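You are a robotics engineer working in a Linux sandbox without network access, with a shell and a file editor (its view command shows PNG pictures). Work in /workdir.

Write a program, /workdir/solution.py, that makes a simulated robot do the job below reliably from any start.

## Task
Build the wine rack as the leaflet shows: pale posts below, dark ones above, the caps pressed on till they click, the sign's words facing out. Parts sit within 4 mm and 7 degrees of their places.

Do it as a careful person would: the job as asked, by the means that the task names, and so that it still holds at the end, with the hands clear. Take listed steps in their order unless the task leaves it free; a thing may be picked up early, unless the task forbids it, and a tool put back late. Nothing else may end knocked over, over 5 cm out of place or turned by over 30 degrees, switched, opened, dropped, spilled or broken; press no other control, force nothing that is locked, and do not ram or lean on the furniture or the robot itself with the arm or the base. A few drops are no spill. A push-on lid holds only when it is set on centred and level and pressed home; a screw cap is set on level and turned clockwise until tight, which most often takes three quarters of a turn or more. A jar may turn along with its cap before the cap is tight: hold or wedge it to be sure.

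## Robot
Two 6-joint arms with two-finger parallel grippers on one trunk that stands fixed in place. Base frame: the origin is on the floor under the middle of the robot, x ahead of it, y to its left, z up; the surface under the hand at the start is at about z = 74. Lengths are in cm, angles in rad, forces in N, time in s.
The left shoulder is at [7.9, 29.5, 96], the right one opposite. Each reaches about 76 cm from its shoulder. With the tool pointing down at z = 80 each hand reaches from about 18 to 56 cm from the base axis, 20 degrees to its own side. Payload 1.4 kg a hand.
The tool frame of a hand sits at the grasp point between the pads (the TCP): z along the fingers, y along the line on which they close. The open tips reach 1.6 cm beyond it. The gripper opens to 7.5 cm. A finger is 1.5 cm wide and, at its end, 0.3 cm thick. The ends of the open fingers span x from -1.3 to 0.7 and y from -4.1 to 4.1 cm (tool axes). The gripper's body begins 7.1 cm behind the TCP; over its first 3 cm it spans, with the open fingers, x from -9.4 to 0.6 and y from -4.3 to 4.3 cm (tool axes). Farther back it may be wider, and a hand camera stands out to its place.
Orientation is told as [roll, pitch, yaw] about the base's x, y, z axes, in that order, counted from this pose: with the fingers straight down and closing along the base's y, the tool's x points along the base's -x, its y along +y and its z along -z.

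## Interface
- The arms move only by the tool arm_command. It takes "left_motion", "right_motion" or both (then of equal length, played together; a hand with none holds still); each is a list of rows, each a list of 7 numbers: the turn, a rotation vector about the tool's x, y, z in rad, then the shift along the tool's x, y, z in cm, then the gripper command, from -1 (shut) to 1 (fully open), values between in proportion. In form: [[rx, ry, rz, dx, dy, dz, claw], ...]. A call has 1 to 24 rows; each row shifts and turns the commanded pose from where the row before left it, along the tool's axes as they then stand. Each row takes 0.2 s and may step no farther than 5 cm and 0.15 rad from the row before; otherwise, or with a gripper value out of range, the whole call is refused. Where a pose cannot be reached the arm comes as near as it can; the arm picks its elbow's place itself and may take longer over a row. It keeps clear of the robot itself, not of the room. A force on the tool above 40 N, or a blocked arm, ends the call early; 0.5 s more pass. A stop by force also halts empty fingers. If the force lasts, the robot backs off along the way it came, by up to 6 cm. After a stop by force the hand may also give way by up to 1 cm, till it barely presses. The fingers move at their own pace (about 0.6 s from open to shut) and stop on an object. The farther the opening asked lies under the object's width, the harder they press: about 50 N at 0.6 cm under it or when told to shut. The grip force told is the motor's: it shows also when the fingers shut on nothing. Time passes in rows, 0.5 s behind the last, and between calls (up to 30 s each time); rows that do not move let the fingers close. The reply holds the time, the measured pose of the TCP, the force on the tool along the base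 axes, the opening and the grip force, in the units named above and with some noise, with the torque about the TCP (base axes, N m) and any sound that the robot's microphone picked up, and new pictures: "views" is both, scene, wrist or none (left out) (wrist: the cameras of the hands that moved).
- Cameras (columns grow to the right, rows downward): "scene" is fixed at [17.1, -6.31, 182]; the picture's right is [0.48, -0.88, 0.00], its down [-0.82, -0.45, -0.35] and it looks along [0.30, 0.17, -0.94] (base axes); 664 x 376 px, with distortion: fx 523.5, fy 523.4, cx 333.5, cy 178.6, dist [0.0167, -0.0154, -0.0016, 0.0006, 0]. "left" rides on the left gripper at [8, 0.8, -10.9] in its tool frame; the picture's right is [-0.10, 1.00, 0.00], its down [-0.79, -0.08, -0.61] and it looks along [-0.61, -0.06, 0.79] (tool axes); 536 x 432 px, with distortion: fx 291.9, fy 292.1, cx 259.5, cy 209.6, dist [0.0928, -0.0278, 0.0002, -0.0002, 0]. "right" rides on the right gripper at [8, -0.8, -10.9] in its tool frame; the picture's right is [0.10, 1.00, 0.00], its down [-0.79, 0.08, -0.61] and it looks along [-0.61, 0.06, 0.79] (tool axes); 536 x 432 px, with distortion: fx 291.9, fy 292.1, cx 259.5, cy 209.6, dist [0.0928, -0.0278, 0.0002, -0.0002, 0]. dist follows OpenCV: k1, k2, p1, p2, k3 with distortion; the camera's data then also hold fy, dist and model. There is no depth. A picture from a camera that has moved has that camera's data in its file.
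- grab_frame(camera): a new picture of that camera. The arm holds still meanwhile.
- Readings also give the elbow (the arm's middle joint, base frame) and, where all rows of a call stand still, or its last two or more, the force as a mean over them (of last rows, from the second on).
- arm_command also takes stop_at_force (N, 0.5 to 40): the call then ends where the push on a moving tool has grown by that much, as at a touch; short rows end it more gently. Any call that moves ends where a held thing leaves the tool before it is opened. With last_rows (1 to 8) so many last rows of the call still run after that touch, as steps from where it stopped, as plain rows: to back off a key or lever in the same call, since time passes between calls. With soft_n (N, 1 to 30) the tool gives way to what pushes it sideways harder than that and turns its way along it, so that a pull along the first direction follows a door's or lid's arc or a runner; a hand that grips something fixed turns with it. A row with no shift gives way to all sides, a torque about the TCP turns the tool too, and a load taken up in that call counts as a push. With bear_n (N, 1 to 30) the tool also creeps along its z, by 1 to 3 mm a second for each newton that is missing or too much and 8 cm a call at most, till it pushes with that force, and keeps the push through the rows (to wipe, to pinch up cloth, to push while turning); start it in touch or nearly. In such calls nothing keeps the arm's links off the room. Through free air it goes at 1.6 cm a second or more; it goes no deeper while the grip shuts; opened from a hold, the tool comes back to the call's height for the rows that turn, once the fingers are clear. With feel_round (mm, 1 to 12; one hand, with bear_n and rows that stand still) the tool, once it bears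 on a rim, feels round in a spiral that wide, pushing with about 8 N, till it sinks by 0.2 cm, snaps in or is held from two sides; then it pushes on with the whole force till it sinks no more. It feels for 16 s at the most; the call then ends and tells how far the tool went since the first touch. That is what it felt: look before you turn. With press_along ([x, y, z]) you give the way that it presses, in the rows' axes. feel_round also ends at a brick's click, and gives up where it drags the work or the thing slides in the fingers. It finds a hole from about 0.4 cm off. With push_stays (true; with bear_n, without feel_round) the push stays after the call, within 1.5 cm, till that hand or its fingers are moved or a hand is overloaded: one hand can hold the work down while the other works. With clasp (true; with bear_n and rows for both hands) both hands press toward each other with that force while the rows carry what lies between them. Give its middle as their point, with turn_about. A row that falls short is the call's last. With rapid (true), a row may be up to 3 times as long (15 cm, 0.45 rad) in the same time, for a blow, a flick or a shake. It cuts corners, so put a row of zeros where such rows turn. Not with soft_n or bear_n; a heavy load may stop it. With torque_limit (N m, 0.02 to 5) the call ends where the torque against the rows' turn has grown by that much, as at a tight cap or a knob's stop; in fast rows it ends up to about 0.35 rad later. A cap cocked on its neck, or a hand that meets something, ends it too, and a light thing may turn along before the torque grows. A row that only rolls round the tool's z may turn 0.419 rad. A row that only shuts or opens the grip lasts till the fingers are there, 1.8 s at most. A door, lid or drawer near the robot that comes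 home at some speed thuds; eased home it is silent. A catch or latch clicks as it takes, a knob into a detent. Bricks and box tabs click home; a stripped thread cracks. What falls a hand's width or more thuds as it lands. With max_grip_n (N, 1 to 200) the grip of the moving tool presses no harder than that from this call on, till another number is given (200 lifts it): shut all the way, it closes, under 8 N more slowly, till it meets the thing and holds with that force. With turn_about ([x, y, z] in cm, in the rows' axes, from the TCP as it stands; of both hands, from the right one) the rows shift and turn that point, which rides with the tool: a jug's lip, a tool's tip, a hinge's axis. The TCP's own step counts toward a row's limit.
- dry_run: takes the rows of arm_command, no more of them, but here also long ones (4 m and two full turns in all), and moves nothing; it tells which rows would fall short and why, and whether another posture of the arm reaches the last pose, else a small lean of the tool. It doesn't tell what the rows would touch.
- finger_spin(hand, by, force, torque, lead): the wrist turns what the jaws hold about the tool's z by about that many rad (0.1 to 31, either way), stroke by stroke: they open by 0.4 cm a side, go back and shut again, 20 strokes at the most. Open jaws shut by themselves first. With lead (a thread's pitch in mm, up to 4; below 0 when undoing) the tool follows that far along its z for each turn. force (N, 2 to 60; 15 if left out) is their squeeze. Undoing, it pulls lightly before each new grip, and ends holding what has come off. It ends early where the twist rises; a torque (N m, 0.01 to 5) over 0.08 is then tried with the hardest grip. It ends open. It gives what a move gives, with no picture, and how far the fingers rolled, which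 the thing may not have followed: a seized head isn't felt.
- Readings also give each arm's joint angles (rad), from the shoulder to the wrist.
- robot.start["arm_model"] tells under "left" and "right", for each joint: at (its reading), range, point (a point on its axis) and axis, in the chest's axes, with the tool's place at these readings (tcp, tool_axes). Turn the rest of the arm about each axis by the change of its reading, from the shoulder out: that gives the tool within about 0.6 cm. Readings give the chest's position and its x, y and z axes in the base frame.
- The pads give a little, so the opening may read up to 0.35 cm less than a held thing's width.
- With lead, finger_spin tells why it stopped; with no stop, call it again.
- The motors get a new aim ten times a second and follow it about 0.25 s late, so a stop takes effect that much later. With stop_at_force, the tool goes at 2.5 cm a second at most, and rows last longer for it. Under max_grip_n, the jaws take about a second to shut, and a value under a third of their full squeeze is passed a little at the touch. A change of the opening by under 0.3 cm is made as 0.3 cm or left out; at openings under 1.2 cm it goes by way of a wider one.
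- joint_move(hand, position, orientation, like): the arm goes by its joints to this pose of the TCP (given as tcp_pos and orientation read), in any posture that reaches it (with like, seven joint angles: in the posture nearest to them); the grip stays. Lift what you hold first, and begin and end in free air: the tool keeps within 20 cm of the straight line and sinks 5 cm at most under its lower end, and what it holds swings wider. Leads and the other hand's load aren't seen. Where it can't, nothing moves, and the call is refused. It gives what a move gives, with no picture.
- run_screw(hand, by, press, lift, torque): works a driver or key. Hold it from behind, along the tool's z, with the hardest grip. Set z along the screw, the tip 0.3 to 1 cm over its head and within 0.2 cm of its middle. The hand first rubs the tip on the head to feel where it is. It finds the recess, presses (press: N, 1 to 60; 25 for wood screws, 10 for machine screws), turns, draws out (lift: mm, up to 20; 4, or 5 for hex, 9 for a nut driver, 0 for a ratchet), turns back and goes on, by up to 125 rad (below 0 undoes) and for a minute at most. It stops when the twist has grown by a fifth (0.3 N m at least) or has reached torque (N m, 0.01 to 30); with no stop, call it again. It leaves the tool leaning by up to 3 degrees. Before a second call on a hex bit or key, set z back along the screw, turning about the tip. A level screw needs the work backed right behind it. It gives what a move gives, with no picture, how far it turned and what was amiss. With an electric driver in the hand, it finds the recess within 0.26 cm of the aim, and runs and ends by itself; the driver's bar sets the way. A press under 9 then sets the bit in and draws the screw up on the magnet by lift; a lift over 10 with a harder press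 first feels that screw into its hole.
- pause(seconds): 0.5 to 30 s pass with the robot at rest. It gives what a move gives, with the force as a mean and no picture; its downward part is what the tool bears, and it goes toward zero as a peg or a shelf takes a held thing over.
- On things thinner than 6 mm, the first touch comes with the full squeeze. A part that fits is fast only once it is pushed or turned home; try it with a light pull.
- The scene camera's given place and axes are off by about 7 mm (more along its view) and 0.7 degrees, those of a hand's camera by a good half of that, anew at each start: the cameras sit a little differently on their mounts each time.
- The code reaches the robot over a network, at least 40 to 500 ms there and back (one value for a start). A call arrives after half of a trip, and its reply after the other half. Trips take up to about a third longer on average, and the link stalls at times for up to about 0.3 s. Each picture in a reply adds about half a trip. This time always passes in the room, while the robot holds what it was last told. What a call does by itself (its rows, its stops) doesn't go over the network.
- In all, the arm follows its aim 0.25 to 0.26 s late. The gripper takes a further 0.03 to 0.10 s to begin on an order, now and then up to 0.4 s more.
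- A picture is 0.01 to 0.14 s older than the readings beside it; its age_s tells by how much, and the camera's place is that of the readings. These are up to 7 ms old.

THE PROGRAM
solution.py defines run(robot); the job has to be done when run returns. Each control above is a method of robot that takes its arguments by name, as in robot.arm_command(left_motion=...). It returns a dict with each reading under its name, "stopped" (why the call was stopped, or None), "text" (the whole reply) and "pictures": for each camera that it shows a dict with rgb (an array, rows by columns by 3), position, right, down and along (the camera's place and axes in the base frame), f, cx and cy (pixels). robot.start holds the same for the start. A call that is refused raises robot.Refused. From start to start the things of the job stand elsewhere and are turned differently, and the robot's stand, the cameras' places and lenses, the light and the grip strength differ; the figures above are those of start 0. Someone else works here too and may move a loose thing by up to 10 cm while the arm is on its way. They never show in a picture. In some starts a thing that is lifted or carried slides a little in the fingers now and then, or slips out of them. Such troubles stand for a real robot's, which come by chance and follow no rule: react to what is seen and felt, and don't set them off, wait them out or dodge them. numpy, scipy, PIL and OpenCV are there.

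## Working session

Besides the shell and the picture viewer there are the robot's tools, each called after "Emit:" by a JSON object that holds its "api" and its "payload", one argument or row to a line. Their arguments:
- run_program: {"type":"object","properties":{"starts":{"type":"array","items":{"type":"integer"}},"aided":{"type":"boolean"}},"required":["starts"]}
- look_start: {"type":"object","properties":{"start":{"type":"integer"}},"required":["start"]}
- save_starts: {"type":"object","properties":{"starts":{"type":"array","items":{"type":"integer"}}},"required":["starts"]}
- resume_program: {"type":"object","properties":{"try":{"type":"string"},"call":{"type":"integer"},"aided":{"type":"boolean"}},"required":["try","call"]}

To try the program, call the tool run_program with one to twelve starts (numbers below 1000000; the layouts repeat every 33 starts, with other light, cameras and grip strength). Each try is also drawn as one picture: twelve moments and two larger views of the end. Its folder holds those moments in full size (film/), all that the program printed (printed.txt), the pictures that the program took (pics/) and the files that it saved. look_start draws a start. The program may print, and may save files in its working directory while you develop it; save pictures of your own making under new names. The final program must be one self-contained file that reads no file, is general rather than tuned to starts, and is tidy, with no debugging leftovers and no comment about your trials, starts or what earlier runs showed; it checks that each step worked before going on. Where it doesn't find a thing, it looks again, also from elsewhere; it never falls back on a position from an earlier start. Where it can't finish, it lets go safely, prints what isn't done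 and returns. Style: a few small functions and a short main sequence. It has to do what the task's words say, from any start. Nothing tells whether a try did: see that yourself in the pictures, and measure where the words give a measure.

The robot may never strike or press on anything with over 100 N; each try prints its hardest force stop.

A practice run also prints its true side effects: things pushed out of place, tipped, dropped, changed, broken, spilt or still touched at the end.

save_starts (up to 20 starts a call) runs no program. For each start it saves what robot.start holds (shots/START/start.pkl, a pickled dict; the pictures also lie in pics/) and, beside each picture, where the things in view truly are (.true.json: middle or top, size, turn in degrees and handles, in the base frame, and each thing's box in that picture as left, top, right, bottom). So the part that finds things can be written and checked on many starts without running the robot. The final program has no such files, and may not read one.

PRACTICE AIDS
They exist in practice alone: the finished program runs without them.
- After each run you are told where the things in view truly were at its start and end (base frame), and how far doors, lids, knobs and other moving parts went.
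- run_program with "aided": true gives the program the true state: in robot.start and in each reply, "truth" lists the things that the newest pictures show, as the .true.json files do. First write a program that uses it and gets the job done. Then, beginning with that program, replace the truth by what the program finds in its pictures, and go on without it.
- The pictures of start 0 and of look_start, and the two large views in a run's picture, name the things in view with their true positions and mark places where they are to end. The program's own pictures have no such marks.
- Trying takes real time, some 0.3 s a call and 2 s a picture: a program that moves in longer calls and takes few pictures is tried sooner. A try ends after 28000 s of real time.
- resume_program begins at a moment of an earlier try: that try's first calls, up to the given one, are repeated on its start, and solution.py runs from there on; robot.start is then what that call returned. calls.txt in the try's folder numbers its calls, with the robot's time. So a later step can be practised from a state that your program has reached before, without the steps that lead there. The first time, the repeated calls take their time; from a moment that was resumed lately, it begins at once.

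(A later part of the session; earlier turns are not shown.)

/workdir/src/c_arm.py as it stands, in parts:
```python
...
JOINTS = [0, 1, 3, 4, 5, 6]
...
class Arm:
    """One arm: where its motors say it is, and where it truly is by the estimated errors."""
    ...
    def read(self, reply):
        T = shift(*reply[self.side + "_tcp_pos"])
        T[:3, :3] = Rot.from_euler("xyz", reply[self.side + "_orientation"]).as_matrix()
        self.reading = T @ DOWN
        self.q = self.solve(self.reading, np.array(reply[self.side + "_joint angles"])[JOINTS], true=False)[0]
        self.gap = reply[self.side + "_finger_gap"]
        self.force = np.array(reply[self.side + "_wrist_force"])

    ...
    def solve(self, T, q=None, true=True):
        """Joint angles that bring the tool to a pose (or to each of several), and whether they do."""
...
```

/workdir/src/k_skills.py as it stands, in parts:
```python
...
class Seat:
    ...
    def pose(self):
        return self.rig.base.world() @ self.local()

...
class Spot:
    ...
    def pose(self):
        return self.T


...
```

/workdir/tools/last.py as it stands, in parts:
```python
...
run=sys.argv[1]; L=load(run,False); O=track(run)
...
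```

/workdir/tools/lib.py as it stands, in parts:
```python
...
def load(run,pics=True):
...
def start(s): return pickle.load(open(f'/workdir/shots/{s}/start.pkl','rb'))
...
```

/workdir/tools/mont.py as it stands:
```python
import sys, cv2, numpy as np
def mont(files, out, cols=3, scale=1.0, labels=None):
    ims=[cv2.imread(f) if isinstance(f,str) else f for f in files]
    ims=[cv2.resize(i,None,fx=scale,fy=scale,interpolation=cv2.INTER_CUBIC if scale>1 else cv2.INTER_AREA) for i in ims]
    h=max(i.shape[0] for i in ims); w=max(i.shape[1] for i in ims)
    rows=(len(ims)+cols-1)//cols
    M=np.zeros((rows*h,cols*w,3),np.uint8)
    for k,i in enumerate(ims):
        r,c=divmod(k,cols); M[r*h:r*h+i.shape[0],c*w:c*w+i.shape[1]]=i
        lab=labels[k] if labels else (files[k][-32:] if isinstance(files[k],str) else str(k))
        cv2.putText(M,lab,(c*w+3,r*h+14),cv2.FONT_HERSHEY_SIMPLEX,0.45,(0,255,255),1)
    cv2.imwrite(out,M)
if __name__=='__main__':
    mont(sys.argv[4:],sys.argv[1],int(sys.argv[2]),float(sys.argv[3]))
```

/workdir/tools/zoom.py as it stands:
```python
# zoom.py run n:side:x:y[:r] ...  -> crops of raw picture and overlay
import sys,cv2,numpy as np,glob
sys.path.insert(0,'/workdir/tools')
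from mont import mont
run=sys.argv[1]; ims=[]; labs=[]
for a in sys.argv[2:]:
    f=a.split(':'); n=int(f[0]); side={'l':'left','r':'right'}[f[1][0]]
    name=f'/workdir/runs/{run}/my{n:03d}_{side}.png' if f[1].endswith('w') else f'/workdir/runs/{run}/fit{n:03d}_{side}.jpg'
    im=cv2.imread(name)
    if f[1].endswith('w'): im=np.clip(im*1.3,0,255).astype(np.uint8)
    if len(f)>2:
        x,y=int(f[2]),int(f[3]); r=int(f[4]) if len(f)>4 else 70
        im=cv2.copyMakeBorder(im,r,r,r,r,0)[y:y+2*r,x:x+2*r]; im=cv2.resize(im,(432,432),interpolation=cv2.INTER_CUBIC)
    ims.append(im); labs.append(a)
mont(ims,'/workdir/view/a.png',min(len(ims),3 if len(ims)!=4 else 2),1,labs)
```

```bash
cd /workdir && awk '{n=substr($1,2)+0} n>=466&&n<=474 || n>=486&&n<=491' runs/017_start0/mylog.txt | sed -E 's/ +/ /g; s/\[ /[/g' | cut -c1-150; python3 - <<'E'
import sys; sys.path.insert(0,'/workdir/tools')
from lib import *
L=load('017_start0',False)
for d in L[468:474]+L[487:492]: print(d['n'],d['time'],list(d['kw']),len(list(d['kw'].values())[0]),d['right_tcp_pos'],np.array(d['right_joint angles'])[JOINTS],d['right_wrist_force'],d['right_elbow'])
E
ls runs/017_start0/film
```

```text
[466 1060s] l 2 miss [0.02 -0.2 0.44] [0.23 -0.98 0.78 -0.27 -0.03 0.69] [-1 1 1 -1 -1 -1] [-0.04 0.34 -0.59 -0.11 -0.02 -0.27]
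[467 1062s] l 4 miss [0.27 0.04 -0.03] [-0.02 0.43 -0.77 0.15 -0.01 0. ] [-1 1 -1 -1 -1 -1] [-0.5 -1.3 0.3]
[468 1063s] gripped rail 2.17 [-0.07 -0.29 0.12 0. -0. -0. ]
[469 1065s] l 3 miss [-0.08 -0.03 -0.61] [-0.05 1.38 -1.29 1.09 -0.26 0.03] [-1 -1 -1 1 -1 -1] [0. -0.63 0.31 -0.87 0.16 -0.29]
[469 1065s] move left 4 [47.94 15.75 104.65]
[471 1074s] viewpoint right [15. 12.] 29.00 [True True]
[471 1074s] move right 1 [34.51 8.45 108.51]
[472 1077s] TROUBLE the right arm did not get where it was sent
[473 1078s] move left 2 [43.9 42.8 79.23]
[486 1104s] l 3 miss [-0.17 0.01 -0.1 ] [-0.27 0.3 -0.16 0.55 -0.37 -0.43] [1 1 1 -1 1 1] [0. -0.2 1. ]
[487 1105s] gripped rail 2.13 [0.15 -0.17 0.06 0.01 -0.01 -0. ]
[488 1107s] l 3 miss [-0.11 -0.08 -0.31] [0.04 0.87 -0.72 0.85 0.03 0.07] [1 -1 -1 1 1 1] [-0.15 0.12 -0.23 0.11 -0.78 -0.6 ]
[488 1107s] move left 2 [47.94 15.75 104.66]
[489 1111s] viewpoint right [15. 12.] 29.00 [True True]
[489 1111s] move right 1 [34.51 8.45 108.52]
[490 1113s] TROUBLE the right arm did not get where it was sent
[491 1114s] move left 2 [43.9 42.8 79.23]
468 1063.3 ['left_motion'] 2 [40.55, -5.67, 98.16] [0.63 0.22 1.63 0.73 1.64 0.1 ] [1.0, -0.5, 0.1] [12.32, -25.38, 121.69]
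469 1065.1 ['left_motion'] 4 [40.55, -5.67, 98.17] [0.63 0.22 1.62 0.73 1.64 0.1 ] [0.4, -0.3, -0.5] [12.32, -25.38, 121.69]
470 1071.7 ['left_motion'] 24 [40.53, -5.64, 98.24] [0.63 0.22 1.62 0.73 1.64 0.1 ] [0.2, -0.5, -0.3] [12.3, -25.42, 121.79]
471 1074.3 ['left_motion'] 8 [40.53, -5.64, 98.26] [0.63 0.22 1.62 0.73 1.64 0.1 ] [1.5, 0.2, -0.8] [12.3, -25.42, 121.79]
472 1077.1 ['right_motion'] 7 [35.85, 5.01, 109.01] [1.12 0.23 1.44 0.65 2.45 0.48] [1.7, -7.5, -0.2] [9.5, -22.8, 121.7]
473 1078.3 ['left_motion', 'right_motion'] 1 [35.8, 5.35, 109.22] [1.12 0.23 1.44 0.64 2.44 0.48] [3.1, -5.7, -0.1] [9.5, -22.8, 121.7]
487 1105.0 ['left_motion'] 2 [35.11, 7.65, 109.82] [1.14 0.23 1.43 0.59 2.39 0.5 ] [1.7, -2.4, 0.2] [9.32, -22.7, 121.69]
488 1106.8 ['left_motion'] 4 [34.81, 8.04, 109.68] [1.14 0.23 1.43 0.59 2.37 0.51] [1.3, -2.6, 0.3] [9.32, -22.7, 121.69]
489 1111.0 ['left_motion'] 15 [34.15, 8.71, 109.45] [1.15 0.23 1.43 0.59 2.33 0.51] [-0.4, -1.3, 0.3] [9.32, -22.7, 121.69]
490 1113.2 ['right_motion'] 4 [30.93, 12.76, 108.46] [1.2  0.24 1.43 0.55 2.18 0.57] [0.2, -0.4, 0.4] [9.1, -22.21, 121.62]
491 1114.4 ['left_motion', 'right_motion'] 1 [30.95, 12.79, 108.32] [1.2  0.25 1.43 0.55 2.18 0.57] [-0.2, -0.9, 0.2] [9.11, -22.11, 121.59]
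00_0s.png
01_74s.png
02_109s.png
03_178s.png
04_281s.png
05_442s.png
06_612s.png
07_837s.png
08_1037s.png
09_1283s.png
10_1504s.png
11_1812s.png
```

View /workdir/runs/017_start0/film.png

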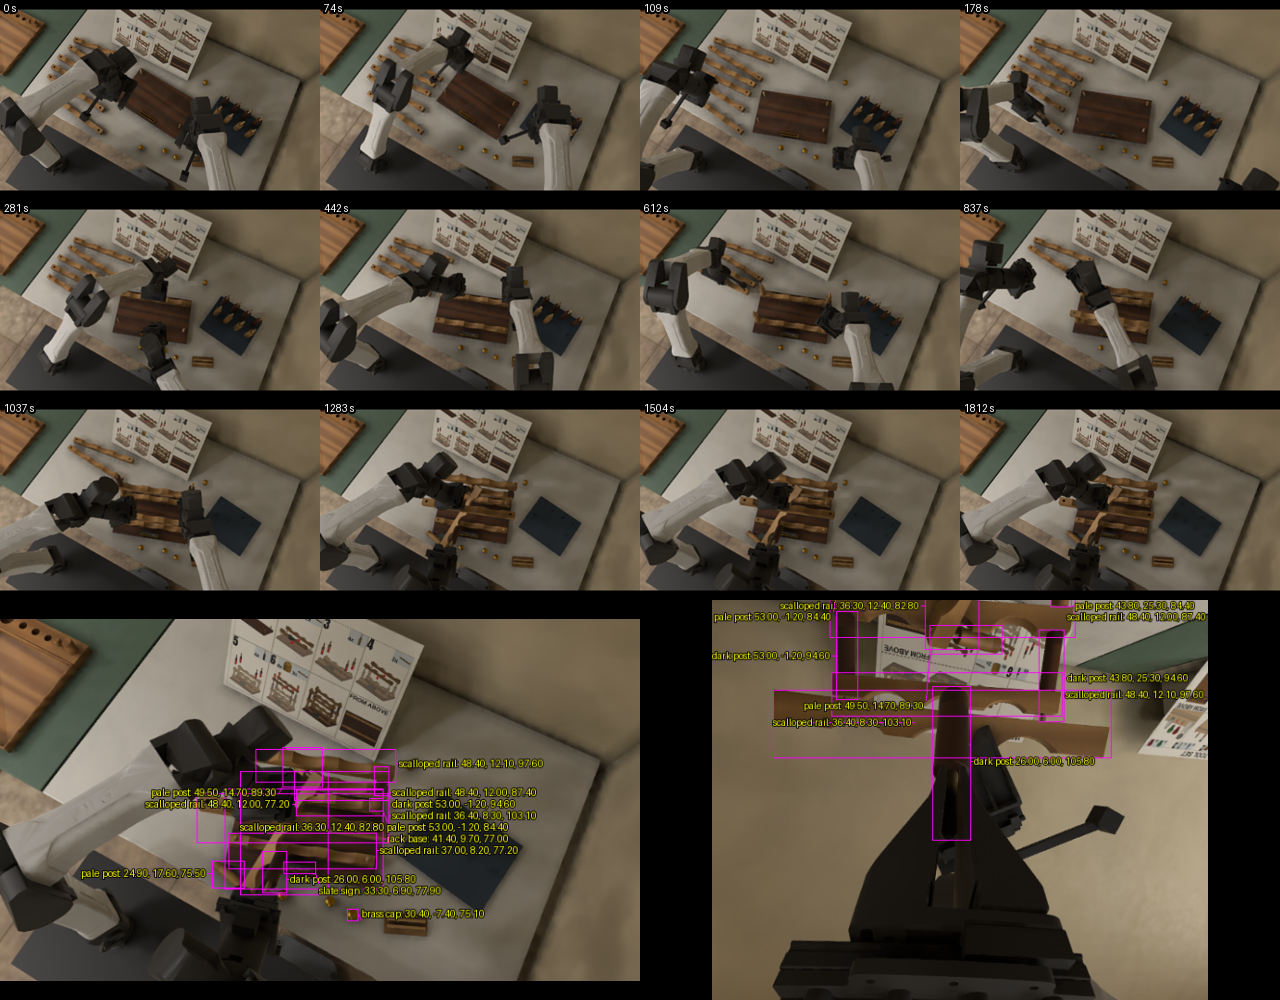

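```bash
cd /workdir && show(){ awk -v a=$2 -v b=$3 '{n=substr($1,2)+0} n>=a&&n<=b' runs/$1/mylog.txt | grep -v " miss " | sed -E 's/ +/ /g; s/\[ /[/g' | cut -c1-170; }; show 017_start0 316 339; show 017_start0 408 421;  python3 - <<'E'
import sys; sys.path.insert(0,'/workdir/tools')
from lib import *
L=load('017_start0',False)
for d in L[320:340]+L[408:433]:
    for t in d.get('truth') or []:
        if t['name']=='dark post' and t['centre'][2]>85 and t['centre'][1]>15: print(d['n'],t['centre'],t['foot_top_z'],t['tilt'],d['right_finger_gap'],d['right_tcp_pos'])
E
python3 tools/zoom.py 017_start0 338:r 338:l 420:r 420:l
```

```text
[316 739s] gripped dark post 2.06 [-0.31 0.02 0.13 -0. -0. -0. ]
[317 740s] move right 3 [44.95 24.92 97.78]
[318 746s] viewpoint left [-30. 37.] 36.00 [True True]
[318 746s] move left 1 [30.91 32.05 107.57]
[321 752s] look: change [[0.02 0.09 -0.43] [0.02 0.09 -0.43]] share 0.45 grip [0.38 0.01 0.18 -0. -0.02 0. ]
[326 763s] look: change [[0.09 0.06 -0.03] [0.09 0.06 -0.03]] share 0.47 grip [0.44 0.02 0.19 -0. -0.03 0.01]
[330 771s] hover [[-0.12 -0.08 0.99] [-0.12 -0.08 0.99]]
[331 773s] PROBE dark post 0 [[-0.03 -0.02 0.71] [-0.03 -0.02 0.71]] [0. 0.]
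[333 778s] hover [[0.02 0.05 1.35] [0.02 0.05 1.35]]
[334 779s] PROBE dark post 1 [[-0.04 0.05 -0.13] [-0.04 0.05 -0.13]] [0. 0.]
[335 781s] down [[0.21 0.03 0.39] [0.21 0.03 0.39]] [1. 2.8 1. ]
[336 782s] push 4 [[-0.23 -0.14 -0.04] [-0.23 -0.14 -0.04]] [-0.5 -1. 1.8] 
[338 785s] SEATED? [[0.39 0.6 1.92] [0.39 0.6 1.92]] share 0.54 grip [0.48 0.02 0.22 -0.01 -0.07 0.01]
[339 787s] TROUBLE a place is out of the right arm's reach
[409 941s] look: change [[0.06 0.09 0.17] [0.06 0.09 0.17]] share 0.60 grip [-0.19 -0.01 -0.13 0. -0.01 -0. ]
[414 951s] look: change [[0.02 0. -0.02] [0.02 0. -0.02]] share 0.61 grip [-0.19 -0.01 -0.13 0. -0.01 -0. ]
[415 954s] hover [[0. 0.05 1.23] [0. 0.05 1.23]]
[416 956s] PROBE dark post 0 [[-0.02 0.04 -0.04] [-0.02 0.04 -0.04]] [0. 0.]
[417 958s] down [[0.13 0.3 0.19] [0.13 0.3 0.19]] [2.2 3.5 2.8]
[418 959s] push 4 [[0.02 0.17 0.07] [0.02 0.17 0.07]] [0.6 0.8 4.3] 
[420 962s] SEATED? [[0.11 0.34 0.76] [0.11 0.34 0.76]] share 0.57 grip [-0.17 -0.01 -0.12 0. -0.01 -0. ]
320 [43.6, 25.1, 96.0] [90.1, 102.0] 6 2.03 [43.7, 25.88, 96.83]
321 [43.6, 25.1, 96.0] [90.1, 102.0] 6 2.03 [43.7, 25.88, 96.83]
322 [43.7, 24.9, 95.7] [89.8, 101.6] 4 2.03 [43.83, 25.66, 96.61]
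323 [43.8, 25.1, 97.2] [91.3, 103.1] 5 2.03 [43.8, 25.96, 97.93]
324 [43.7, 24.9, 94.8] [89.0, 100.7] 4 2.03 [43.73, 25.76, 95.72]
325 [43.8, 25.0, 96.3] [90.4, 102.2] 5 2.03 [43.84, 25.85, 97.06]
326 [43.8, 25.0, 96.3] [90.4, 102.2] 5 2.03 [43.83, 25.85, 97.06]
327 [43.7, 25.0, 96.6] [90.7, 102.5] 4 2.03 [43.75, 25.88, 97.32]
328 [43.9, 25.3, 96.0] [90.1, 101.9] 4 2.03 [43.96, 26.15, 96.85]
329 [43.6, 24.9, 94.7] [88.8, 100.5] 2 2.03 [43.6, 25.79, 95.49]
330 [43.7, 25.0, 95.9] [90.0, 101.8] 3 2.03 [43.69, 25.88, 96.75]
331 [43.7, 25.1, 95.7] [89.8, 101.6] 3 2.03 [43.74, 25.93, 96.47]
332 [43.7, 25.0, 96.0] [90.1, 101.9] 3 2.03 [43.78, 25.84, 96.84]
333 [43.8, 25.1, 96.2] [90.4, 102.1] 4 2.03 [43.84, 25.97, 97.12]
334 [43.8, 25.2, 94.8] [88.9, 100.7] 3 2.03 [43.76, 26.01, 95.64]
335 [43.7, 25.3, 94.9] [89.0, 100.7] 4 2.03 [44.02, 25.96, 95.66]
336 [43.6, 25.0, 94.6] [88.8, 100.5] 3 2.03 [43.63, 25.89, 95.22]
337 [44.0, 25.5, 96.4] [90.5, 102.3] 4 2.03 [43.97, 26.33, 97.12]
338 [44.0, 25.5, 96.4] [90.5, 102.3] 4 2.03 [43.97, 26.33, 97.09]
339 [44.0, 25.7, 97.4] [91.5, 103.3] 5 2.03 [44.04, 26.55, 98.16]
408 [32.3, 21.1, 96.8] [91.0, 102.6] 0 2.06 [32.16, 21.57, 96.72]
408 [43.7, 25.3, 94.6] [88.8, 100.4] 0 2.06 [32.16, 21.57, 96.72]
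409 [32.3, 21.1, 96.8] [91.0, 102.6] 0 2.06 [32.16, 21.57, 96.71]
409 [43.7, 25.3, 94.6] [88.8, 100.4] 0 2.06 [32.16, 21.57, 96.71]
410 [32.5, 21.3, 96.3] [90.5, 102.2] 0 2.06 [32.35, 21.76, 96.24]
410 [43.7, 25.3, 94.6] [88.8, 100.4] 0 2.06 [32.35, 21.76, 96.24]
411 [32.6, 21.4, 95.9] [90.1, 101.7] 0 2.06 [32.42, 21.87, 95.82]
411 [43.7, 25.3, 94.6] [88.8, 100.4] 0 2.06 [32.42, 21.87, 95.82]
412 [32.4, 21.4, 95.9] [90.1, 101.7] 0 2.06 [32.29, 21.86, 95.79]
412 [43.7, 25.3, 94.6] [88.8, 100.4] 0 2.06 [32.29, 21.86, 95.79]
413 [32.5, 21.3, 95.8] [89.9, 101.6] 1 2.06 [32.3, 21.77, 95.68]
413 [43.7, 25.3, 94.6] [88.8, 100.4] 0 2.06 [32.3, 21.77, 95.68]
414 [32.4, 21.3, 95.8] [89.9, 101.6] 1 2.06 [32.29, 21.77, 95.68]
414 [43.7, 25.3, 94.6] [88.8, 100.4] 0 2.06 [32.29, 21.77, 95.68]
415 [32.5, 21.4, 96.2] [90.4, 102.0] 0 2.06 [32.3, 21.83, 96.11]
415 [43.7, 25.3, 94.6] [88.8, 100.4] 0 2.06 [32.3, 21.83, 96.11]
416 [32.5, 21.4, 94.9] [89.1, 100.7] 1 2.06 [32.29, 21.85, 94.82]
416 [43.7, 25.3, 94.6] [88.8, 100.4] 0 2.06 [32.29, 21.85, 94.82]
417 [32.6, 21.6, 94.6] [88.8, 100.4] 0 2.06 [32.4, 22.06, 94.55]
417 [43.7, 25.3, 94.6] [88.8, 100.4] 0 2.06 [32.4, 22.06, 94.55]
418 [32.5, 21.6, 94.6] [88.8, 100.4] 0 2.06 [32.31, 21.97, 94.43]
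418 [43.7, 25.3, 94.6] [88.8, 100.4] 0 2.06 [32.31, 21.97, 94.43]
419 [32.5, 21.6, 95.2] [89.4, 101.0] 0 2.06 [32.42, 22.06, 95.05]
419 [43.7, 25.3, 94.6] [88.8, 100.4] 0 2.06 [32.42, 22.06, 95.05]
420 [32.6, 21.6, 95.2] [89.4, 101.0] 0 2.06 [32.46, 22.05, 95.1]
420 [43.7, 25.3, 94.6] [88.8, 100.4] 0 2.06 [32.46, 22.05, 95.1]
421 [32.6, 21.7, 97.4] [91.6, 103.2] 1 2.06 [32.45, 22.16, 97.27]
421 [43.7, 25.3, 94.6] [88.8, 100.4] 0 2.06 [32.45, 22.16, 97.27]
422 [32.4, 21.4, 96.4] [90.5, 102.2] 1 2.06 [32.24, 21.82, 96.35]
422 [43.7, 25.3, 94.6] [88.8, 100.4] 0 2.06 [32.24, 21.82, 96.35]
423 [32.4, 21.4, 96.3] [90.5, 102.2] 1 2.06 [32.26, 21.8, 96.29]
423 [43.7, 25.3, 94.6] [88.8, 100.4] 0 2.06 [32.26, 21.8, 96.29]
424 [32.5, 21.4, 96.3] [90.5, 102.1] 0 2.06 [32.37, 21.82, 96.2]
424 [43.7, 25.3, 94.6] [88.8, 100.4] 0 2.06 [32.37, 21.82, 96.2]
425 [32.4, 21.3, 96.1] [90.3, 101.9] 1 2.06 [32.3, 21.68, 96.05]
425 [43.7, 25.3, 94.6] [88.8, 100.4] 0 2.06 [32.3, 21.68, 96.05]
426 [32.5, 21.3, 96.6] [90.8, 102.4] 0 2.06 [32.38, 21.73, 96.52]
426 [43.7, 25.3, 94.6] [88.8, 100.4] 0 2.06 [32.38, 21.73, 96.52]
427 [32.4, 21.2, 95.9] [90.1, 101.7] 1 2.06 [32.31, 21.67, 95.87]
427 [43.7, 25.3, 94.6] [88.8, 100.4] 0 2.06 [32.31, 21.67, 95.87]
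428 [32.4, 21.4, 94.9] [89.1, 100.7] 0 2.06 [32.27, 21.82, 94.86]
428 [43.7, 25.3, 94.6] [88.8, 100.4] 0 2.06 [32.27, 21.82, 94.86]
429 [32.5, 21.5, 94.6] [88.8, 100.4] 0 2.06 [32.35, 21.97, 94.54]
429 [43.7, 25.3, 94.6] [88.8, 100.4] 0 2.06 [32.35, 21.97, 94.54]
430 [32.4, 21.4, 94.6] [88.8, 100.4] 0 2.06 [32.25, 21.83, 94.35]
430 [43.7, 25.3, 94.6] [88.8, 100.4] 0 2.06 [32.25, 21.83, 94.35]
431 [32.4, 21.5, 94.6] [88.8, 100.5] 1 2.06 [32.36, 21.98, 94.52]
431 [43.7, 25.3, 94.6] [88.8, 100.4] 0 2.06 [32.36, 21.98, 94.52]
432 [32.4, 21.5, 94.6] [88.8, 100.5] 1 2.06 [32.38, 21.96, 94.54]
432 [43.7, 25.3, 94.6] [88.8, 100.4] 0 2.06 [32.38, 21.96, 94.54]
```

View /workdir/view/a.png

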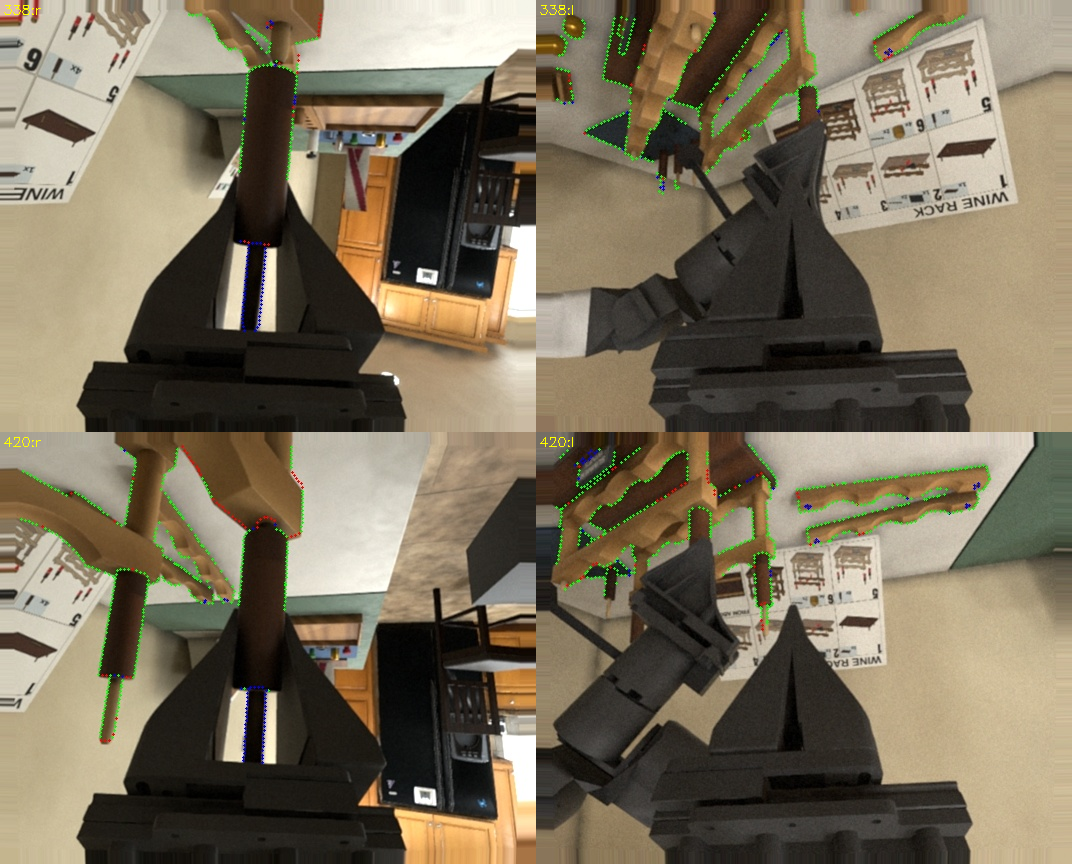

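```bash
cd /workdir && show(){ awk -v a=$2 -v b=$3 '{n=substr($1,2)+0} n>=a&&n<=b' runs/$1/mylog.txt | grep " miss " | sed -E 's/ +/ /g; s/\[ /[/g' | cut -c1-170; }; show 017_start0 317 337; show 017_start0 407 419; python3 - <<'E'
import sys; sys.path.insert(0,'/workdir/tools')
from lib import *
L=load('017_start0',False)
for n in (330,336,337,418,419): print(n,np.array(L[n]['right_joint angles']))
E
```

```text
[317 740s] r 3 miss [0.06 0.01 -0.34] [-0.01 0.65 -0.65 0.62 -0.11 0.03] [1 -1 -1 1 1 1] [-0.24 -0.48 0.61 -0.22 -0.52 0. ]
[320 751s] r 4 miss [-0.06 0.03 -0.15] [0.01 0.18 -0.09 0.07 -0.22 -0.14] [1 -1 1 -1 1 1] [-0.25 -0.66 0.7 -0.29 -0.29 0.15]
[322 755s] r 4 miss [0.07 -0.21 -0.29] [-0.17 -0.56 1.6 -0.8 -0.06 0. ] [1 -1 1 -1 1 1] [-0.08 -0.1 -0.9 0.5 -0.24 0.14]
[323 757s] r 4 miss [0.03 0.09 1.01] [-0.01 0.41 -2.67 1.64 -0.11 0.1 ] [1 -1 1 -1 1 1] [-0.07 -0.38 0.97 -0.64 -0.16 0.07]
[324 759s] r 4 miss [-0.04 -0.13 -1.18] [0.02 -0.02 2.13 -1.22 0.21 -0.03] [1 -1 1 -1 1 1] [-0.08 -0.37 -0.09 -0.04 -0.26 0.09]
[325 761s] r 4 miss [0.06 -0.03 0.15] [-0.02 0.1 -0.52 0.39 0.1 -0.09] [1 -1 1 -1 1 1] [-0.07 -0.42 0.17 -0.23 -0.31 0.13]
[327 765s] r 4 miss [0.01 -0.08 0.37] [-0.08 0.32 -1.49 1.17 -0.1 0.13] [1 -1 1 -1 1 1] [0.01 -0.74 1.66 -1.4 -0.21 0. ]
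[328 768s] r 4 miss [0.2 0.19 -0.11] [-0.08 0.04 0.66 -1.37 -0.19 -0.01] [1 -1 1 -1 1 1] [0.07 -0.77 1.2 -0.44 -0.08 0.01]
[329 770s] r 4 miss [-0.18 -0.18 -1.45] [0.08 0.74 0.7 0.36 0.13 -0.21] [1 -1 1 -1 1 1] [0.03 -1.14 0.85 -0.62 -0.15 0.12]
[330 771s] r 4 miss [-0.09 -0.07 -0.2 ] [0.04 -1.06 2.48 -1.33 0.11 0.18] [1 -1 1 -1 1 1] [0.01 -0.61 -0.39 0.05 -0.2 0.02]
[331 773s] r 3 miss [-0.05 -0.02 0.71] [0.06 0.07 -1.68 1.45 0.13 -0.29] [1 -1 1 -1 1 -1] [0. 0.9 0. ]
[332 775s] r 4 miss [-0.04 -0.12 -0.12] [-0.05 -0.02 0.06 0.36 -0.13 -0.26] [1 -1 1 -1 1 -1] [0.06 -0.6 -0.45 -0.31 -0.07 0.28]
[333 778s] r 4 miss [0.02 0.02 0.15] [0. -0.34 0.49 -0.44 0.1 0.28] [1 -1 1 -1 1 -1] [0.06 -0.36 -0.79 -0.01 -0.14 0.09]
[334 779s] r 4 miss [-0.05 0.06 -0.12] [0.12 -0.17 0.64 -0.54 0.22 -0.05] [1 -1 1 -1 1 -1] [2.8 2.8 0.2]
[335 781s] r 1 miss [0.2 0. 0.49] [-0.21 0.6 -2.09 1.22 -0.33 -0.16] [-1 -1 1 -1 -1 -1] [1. 2.8 1. ]
[336 782s] r 1 miss [-0.19 -0.07 0.06] [0.16 0.59 -1.81 2. 0.3 0.06] [1 -1 1 -1 1 1] [-0.5 -1. 1.8]
[408 940s] r 4 miss [-0.17 -0.24 -0.03] [-0.06 -0.52 0.82 0.07 -0.26 0.21] [1 -1 1 -1 1 1] [0.11 0.19 -0.19 -0.48 0.01 -0.02]
[410 944s] r 4 miss [0.03 -0.01 0.16] [0.02 -0.31 0.3 -0.28 0.15 -0.12] [1 -1 1 -1 1 1] [0.09 0.5 -0.49 -0.19 -0.14 0.1 ]
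[411 946s] r 4 miss [0.11 0.09 -0.26] [0.02 0.44 -0.22 -0.17 0.23 -0. ] [1 -1 1 -1 1 1] [0.08 0.19 -0.34 -0.07 -0.3 0.1 ]
[412 948s] r 4 miss [-0.02 0.09 -0.28] [0.03 0.32 0.01 -0.2 -0.07 0.18] [1 -1 1 -1 1 1] [0.06 0.03 -0.34 0.03 -0.26 0.01]
[413 950s] r 4 miss [-0.01 -0.01 -0.38] [-0.04 0.34 0.11 -0.08 -0.18 0.02] [1 -1 1 -1 1 1] [0.08 -0.14 -0.4 0.07 -0.18 0. ]
[415 954s] r 4 miss [0.01 0.05 0.03] [0.03 0.23 -0.48 0.28 0.05 -0. ] [1 -1 1 -1 1 1] [0.05 -0.37 0.08 -0.22 -0.23 0. ]
[416 956s] r 4 miss [0. 0.06 -0.06] [0.03 0.51 -0.9 0.65 0. -0.02] [1 -1 1 -1 1 1] [1.8 2.4 -0.4]
[417 958s] r 1 miss [0.11 0.27 0.28] [0.03 0.44 -1.22 0.35 -0. -0.03] [1 -1 1 -1 1 1] [2.2 3.5 2.8]
[418 959s] r 1 miss [0.02 0.18 0.17] [0.1 0.57 -1.41 0.86 0.13 0.12] [1 -1 1 -1 1 1] [0.6 0.8 4.3]
330 [ 0.93  1.08  0.    0.53  0.56  1.35 -0.16]
336 [ 0.93  1.07  0.    0.6   0.5   1.35 -0.16]
337 [ 0.93  1.1   0.    0.49  0.55  1.35 -0.16]
418 [ 1.09  0.79  0.    0.98  0.67  1.49 -0.09]
419 [ 1.08  0.8   0.    0.95  0.68  1.49 -0.09]
```

```bash
cd /workdir && cat tools/last.py; cat > /tmp/c.py <<'E'
import sys; sys.path.insert(0,'/workdir/tools')
from lib import *
def cmds(run,side):
    L=load(run,False); S=start(int(run.split('start')[1])%33); S={**S,**{k:v for k,v in L[0].items() if k!='pictures'}}
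    arm=Arm(side,S); C=arm.reading.copy(); qc=arm.q; out={}
    for d in L[1:]:
        rows=d['kw'].get(side+'_motion',[]); path=[]
        for r in rows:
            C=C@pose(r[3:6],r[:3]); qc=arm.solve(C,qc,true=False)[0]; path.append(qc)
        arm.read(d)
        if d['stopped']: C=arm.reading.copy(); qc=arm.q
        out[d['n']]=(np.array(path),qc,arm.q,C.copy(),arm.reading.copy(),np.array(d[side+'_joint angles'])[JOINTS])
    return out
if __name__=='__main__':
    o=cmds(sys.argv[1],sys.argv[2])
    for n in range(int(sys.argv[3]),int(sys.argv[4])):
        p,qc,q,C,R,raw=o[n]
        print(n,len(p),'cmd',np.degrees(qc[1:4]),'q',np.degrees(q[1:4]),'q-cmd',np.degrees(q-qc)[1:4],'pos',R[:3,3]-C[:3,3])
E
python3 /tmp/c.py 017_start0 right 319 338
```

```text
# last.py run [n0 [n1]] : calls with stop reasons / extra text / commanded vs measured
import sys; sys.path.insert(0,'/workdir/tools')
from lag import *
run=sys.argv[1]; L=load(run,False); O=track(run)
n0=int(sys.argv[2]) if len(sys.argv)>2 else L[-1]['n']-1; n1=int(sys.argv[3]) if len(sys.argv)>3 else n0+5
for d in L:
    if n0<=d['n']<=n1:
        extra=[l for l in d['text'].splitlines() if not l.startswith(('time','left','right','chest'))]
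        print(d['n'],d['time'],d['stopped'],extra)
        for o in O:
            if o['n']==d['n'] and o['rows']: print('   ',o['side'],o['rows'],'q',o['q'],'cmd-q',np.degrees(o['cmd']-o['q']),'F',o['force'],'gap',o['gap'])
319 0 cmd [59.16 33.91 28.94] q [59.41 32.49 29.9 ] q-cmd [ 0.25 -1.43  0.96] pos [ 0.16 -0.09  0.5 ]
320 5 cmd [56.84 39.97 24.2 ] q [58.12 38.66 24.97] q-cmd [ 1.28 -1.32  0.77] pos [ 0.11  0.06 -0.71]
321 1 cmd [56.84 39.97 24.2 ] q [58.12 38.66 24.97] q-cmd [ 1.28 -1.32  0.77] pos [ 0.11  0.06 -0.71]
322 5 cmd [58.38 36.25 27.19] q [59.09 36.54 27.16] q-cmd [ 0.71  0.29 -0.03] pos [ 0.17 -0.16 -1.01]
323 5 cmd [58.95 34.64 27.96] q [60.07 32.26 29.58] q-cmd [ 1.12 -2.38  1.61] pos [ 0.2  -0.07  0.01]
324 5 cmd [58.67 36.51 26.79] q [59.66 37.05 26.7 ] q-cmd [ 0.98  0.54 -0.1 ] pos [ 0.16 -0.2  -1.49]
325 5 cmd [58.69 35.45 27.38] q [59.78 34.4  28.29] q-cmd [ 1.09 -1.05  0.9 ] pos [ 0.24 -0.17 -0.74]
326 1 cmd [58.69 35.45 27.38] q [59.75 34.47 28.25] q-cmd [ 1.06 -0.97  0.87] pos [ 0.23 -0.17 -0.74]
327 6 cmd [61.86 28.51 32.37] q [63.21 26.27 34.22] q-cmd [ 1.35 -2.24  1.86] pos [ 0.22 -0.25 -0.45]
328 5 cmd [61.55 29.99 31.16] q [62.95 28.39 31.65] q-cmd [ 1.39 -1.6   0.49] pos [ 0.42 -0.05 -0.55]
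329 5 cmd [61.53 29.53 32.1 ] q [63.65 28.43 33.37] q-cmd [ 2.12 -1.09  1.26] pos [ 0.18 -0.28 -1.99]
330 5 cmd [61.16 29.18 31.91] q [61.85 30.21 31.66] q-cmd [ 0.69  1.03 -0.24] pos [ 0.19 -0.26 -1.47]
331 4 cmd [59.94 34.12 28.12] q [61.24 32.22 30.  ] q-cmd [ 1.3  -1.9   1.88] pos [ 0.13 -0.24 -0.65]
332 6 cmd [61.7  27.92 32.54] q [62.91 27.78 33.31] q-cmd [ 1.2  -0.15  0.77] pos [ 0.14 -0.31 -1.49]
333 5 cmd [61.72 27.86 32.17] q [62.59 28.21 32.51] q-cmd [0.87 0.35 0.34] pos [ 0.17 -0.29 -1.34]
334 5 cmd [60.2  33.74 28.02] q [61.   34.56 27.96] q-cmd [ 0.8   0.82 -0.06] pos [ 0.1  -0.27 -1.51]
335 2 cmd [59.71 36.04 26.18] q [61.3  34.13 27.88] q-cmd [ 1.58 -1.91  1.7 ] pos [-0.   -0.06 -0.92]
336 2 cmd [61.58 37.25 29.72] q [61.28 34.4  28.66] q-cmd [-0.3  -2.85 -1.05] pos [0.78 0.76 2.72]
337 1 cmd [60.92 33.62 28.65] q [63.1  27.8  31.58] q-cmd [ 2.18 -5.82  2.92] pos [0.33 0.23 0.9 ]
```

```bash
cd /workdir && awk '{n=substr($1,2)+0} n>=19&&n<=35' runs/017_start3/mylog.txt | grep -v found | sed -E 's/ +/ /g; s/\[ /[/g' | cut -c1-150; ls runs/017_start3/fit0[23]*; python3 tools/zoom.py 017_start3 $(ls runs/017_start3/fit0[23]*_left.jpg | head -3 | sed -E 's/.*fit0*([0-9]+)_left.jpg/\1:l/'); python3 - <<'E'
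import cv2
a=cv2.imread('/workdir/view/a.png'); b=cv2.imread('/workdir/runs/017_start3/film/11_348s.png') 
import glob; f=sorted(glob.glob('/workdir/runs/017_start3/film/*'))[-1]; b=cv2.imread(f); b=cv2.resize(b,(a.shape[1]//1,int(b.shape[0]*a.shape[1]/b.shape[1])))
import numpy as np; im=np.vstack([a,b]); cv2.imwrite('/workdir/view/a.png',cv2.resize(im,None,fx=.75,fy=.75,interpolation=cv2.INTER_AREA))
E
```

```text
[19 35s] base [(0.87), (0.33)]
[19 35s] BASE [49.19 2.55] 171.89 to [44. 3.] 171.89 19.02
[19 35s] move right 1 [25.42 -34.12 102.2 ]
[20 58s] move left 1 [34.77 -1.28 82.08]
[22 64s] move left 1 [25.86 34.69 102.9 ]
[23 68s] move right 2 [59.48 -7.22 81.56]
[27 82s] l 36 miss [-0.09 -0. 0.02] [0.07 0.01 -0.08 0.25 -0.05 0.09] [1 1 -1 1 -1 -1] [-0.05 -0.01 0.06 -0.17 0.04 -0.07]
[29 84s] l 2 miss [0.25 0.05 0.47] [-0.14 -0.52 -0.27 0.37 0.4 0.27] [1 1 1 -1 -1 1] [0.08 0.46 0.3 -0.51 -0.33 -0.31]
[30 86s] l 4 miss [1.06 -0.44 0.49] [-0.32 -0.77 0.41 -2.47 0.78 -0.3 ] [1 1 1 -1 -1 1] [2.1 0.7 3.4]
[32 88s] r 2 miss [-0. 0.19 0.2 ] [0.14 -0.16 -0.08 0.04 -0.09 0.02] [-1 1 -1 -1 -1 -1] [-0.12 0.15 0.07 -0.03 0.08 -0.02]
[33 89s] r 3 miss [-0. -0.26 0.05] [-0.26 -0.46 0.84 -0.44 -0.11 -0. ] [-1 1 -1 1 -1 -1] [-3.5 -1.8 0.8]
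[34 91s] pinched [0.0, 0.74]
[34 91s] TROUBLE a hand missed its dowel
runs/017_start3/fit025_left.jpg
runs/017_start3/fit028_left.jpg
runs/017_start3/fit031_right.jpg
```

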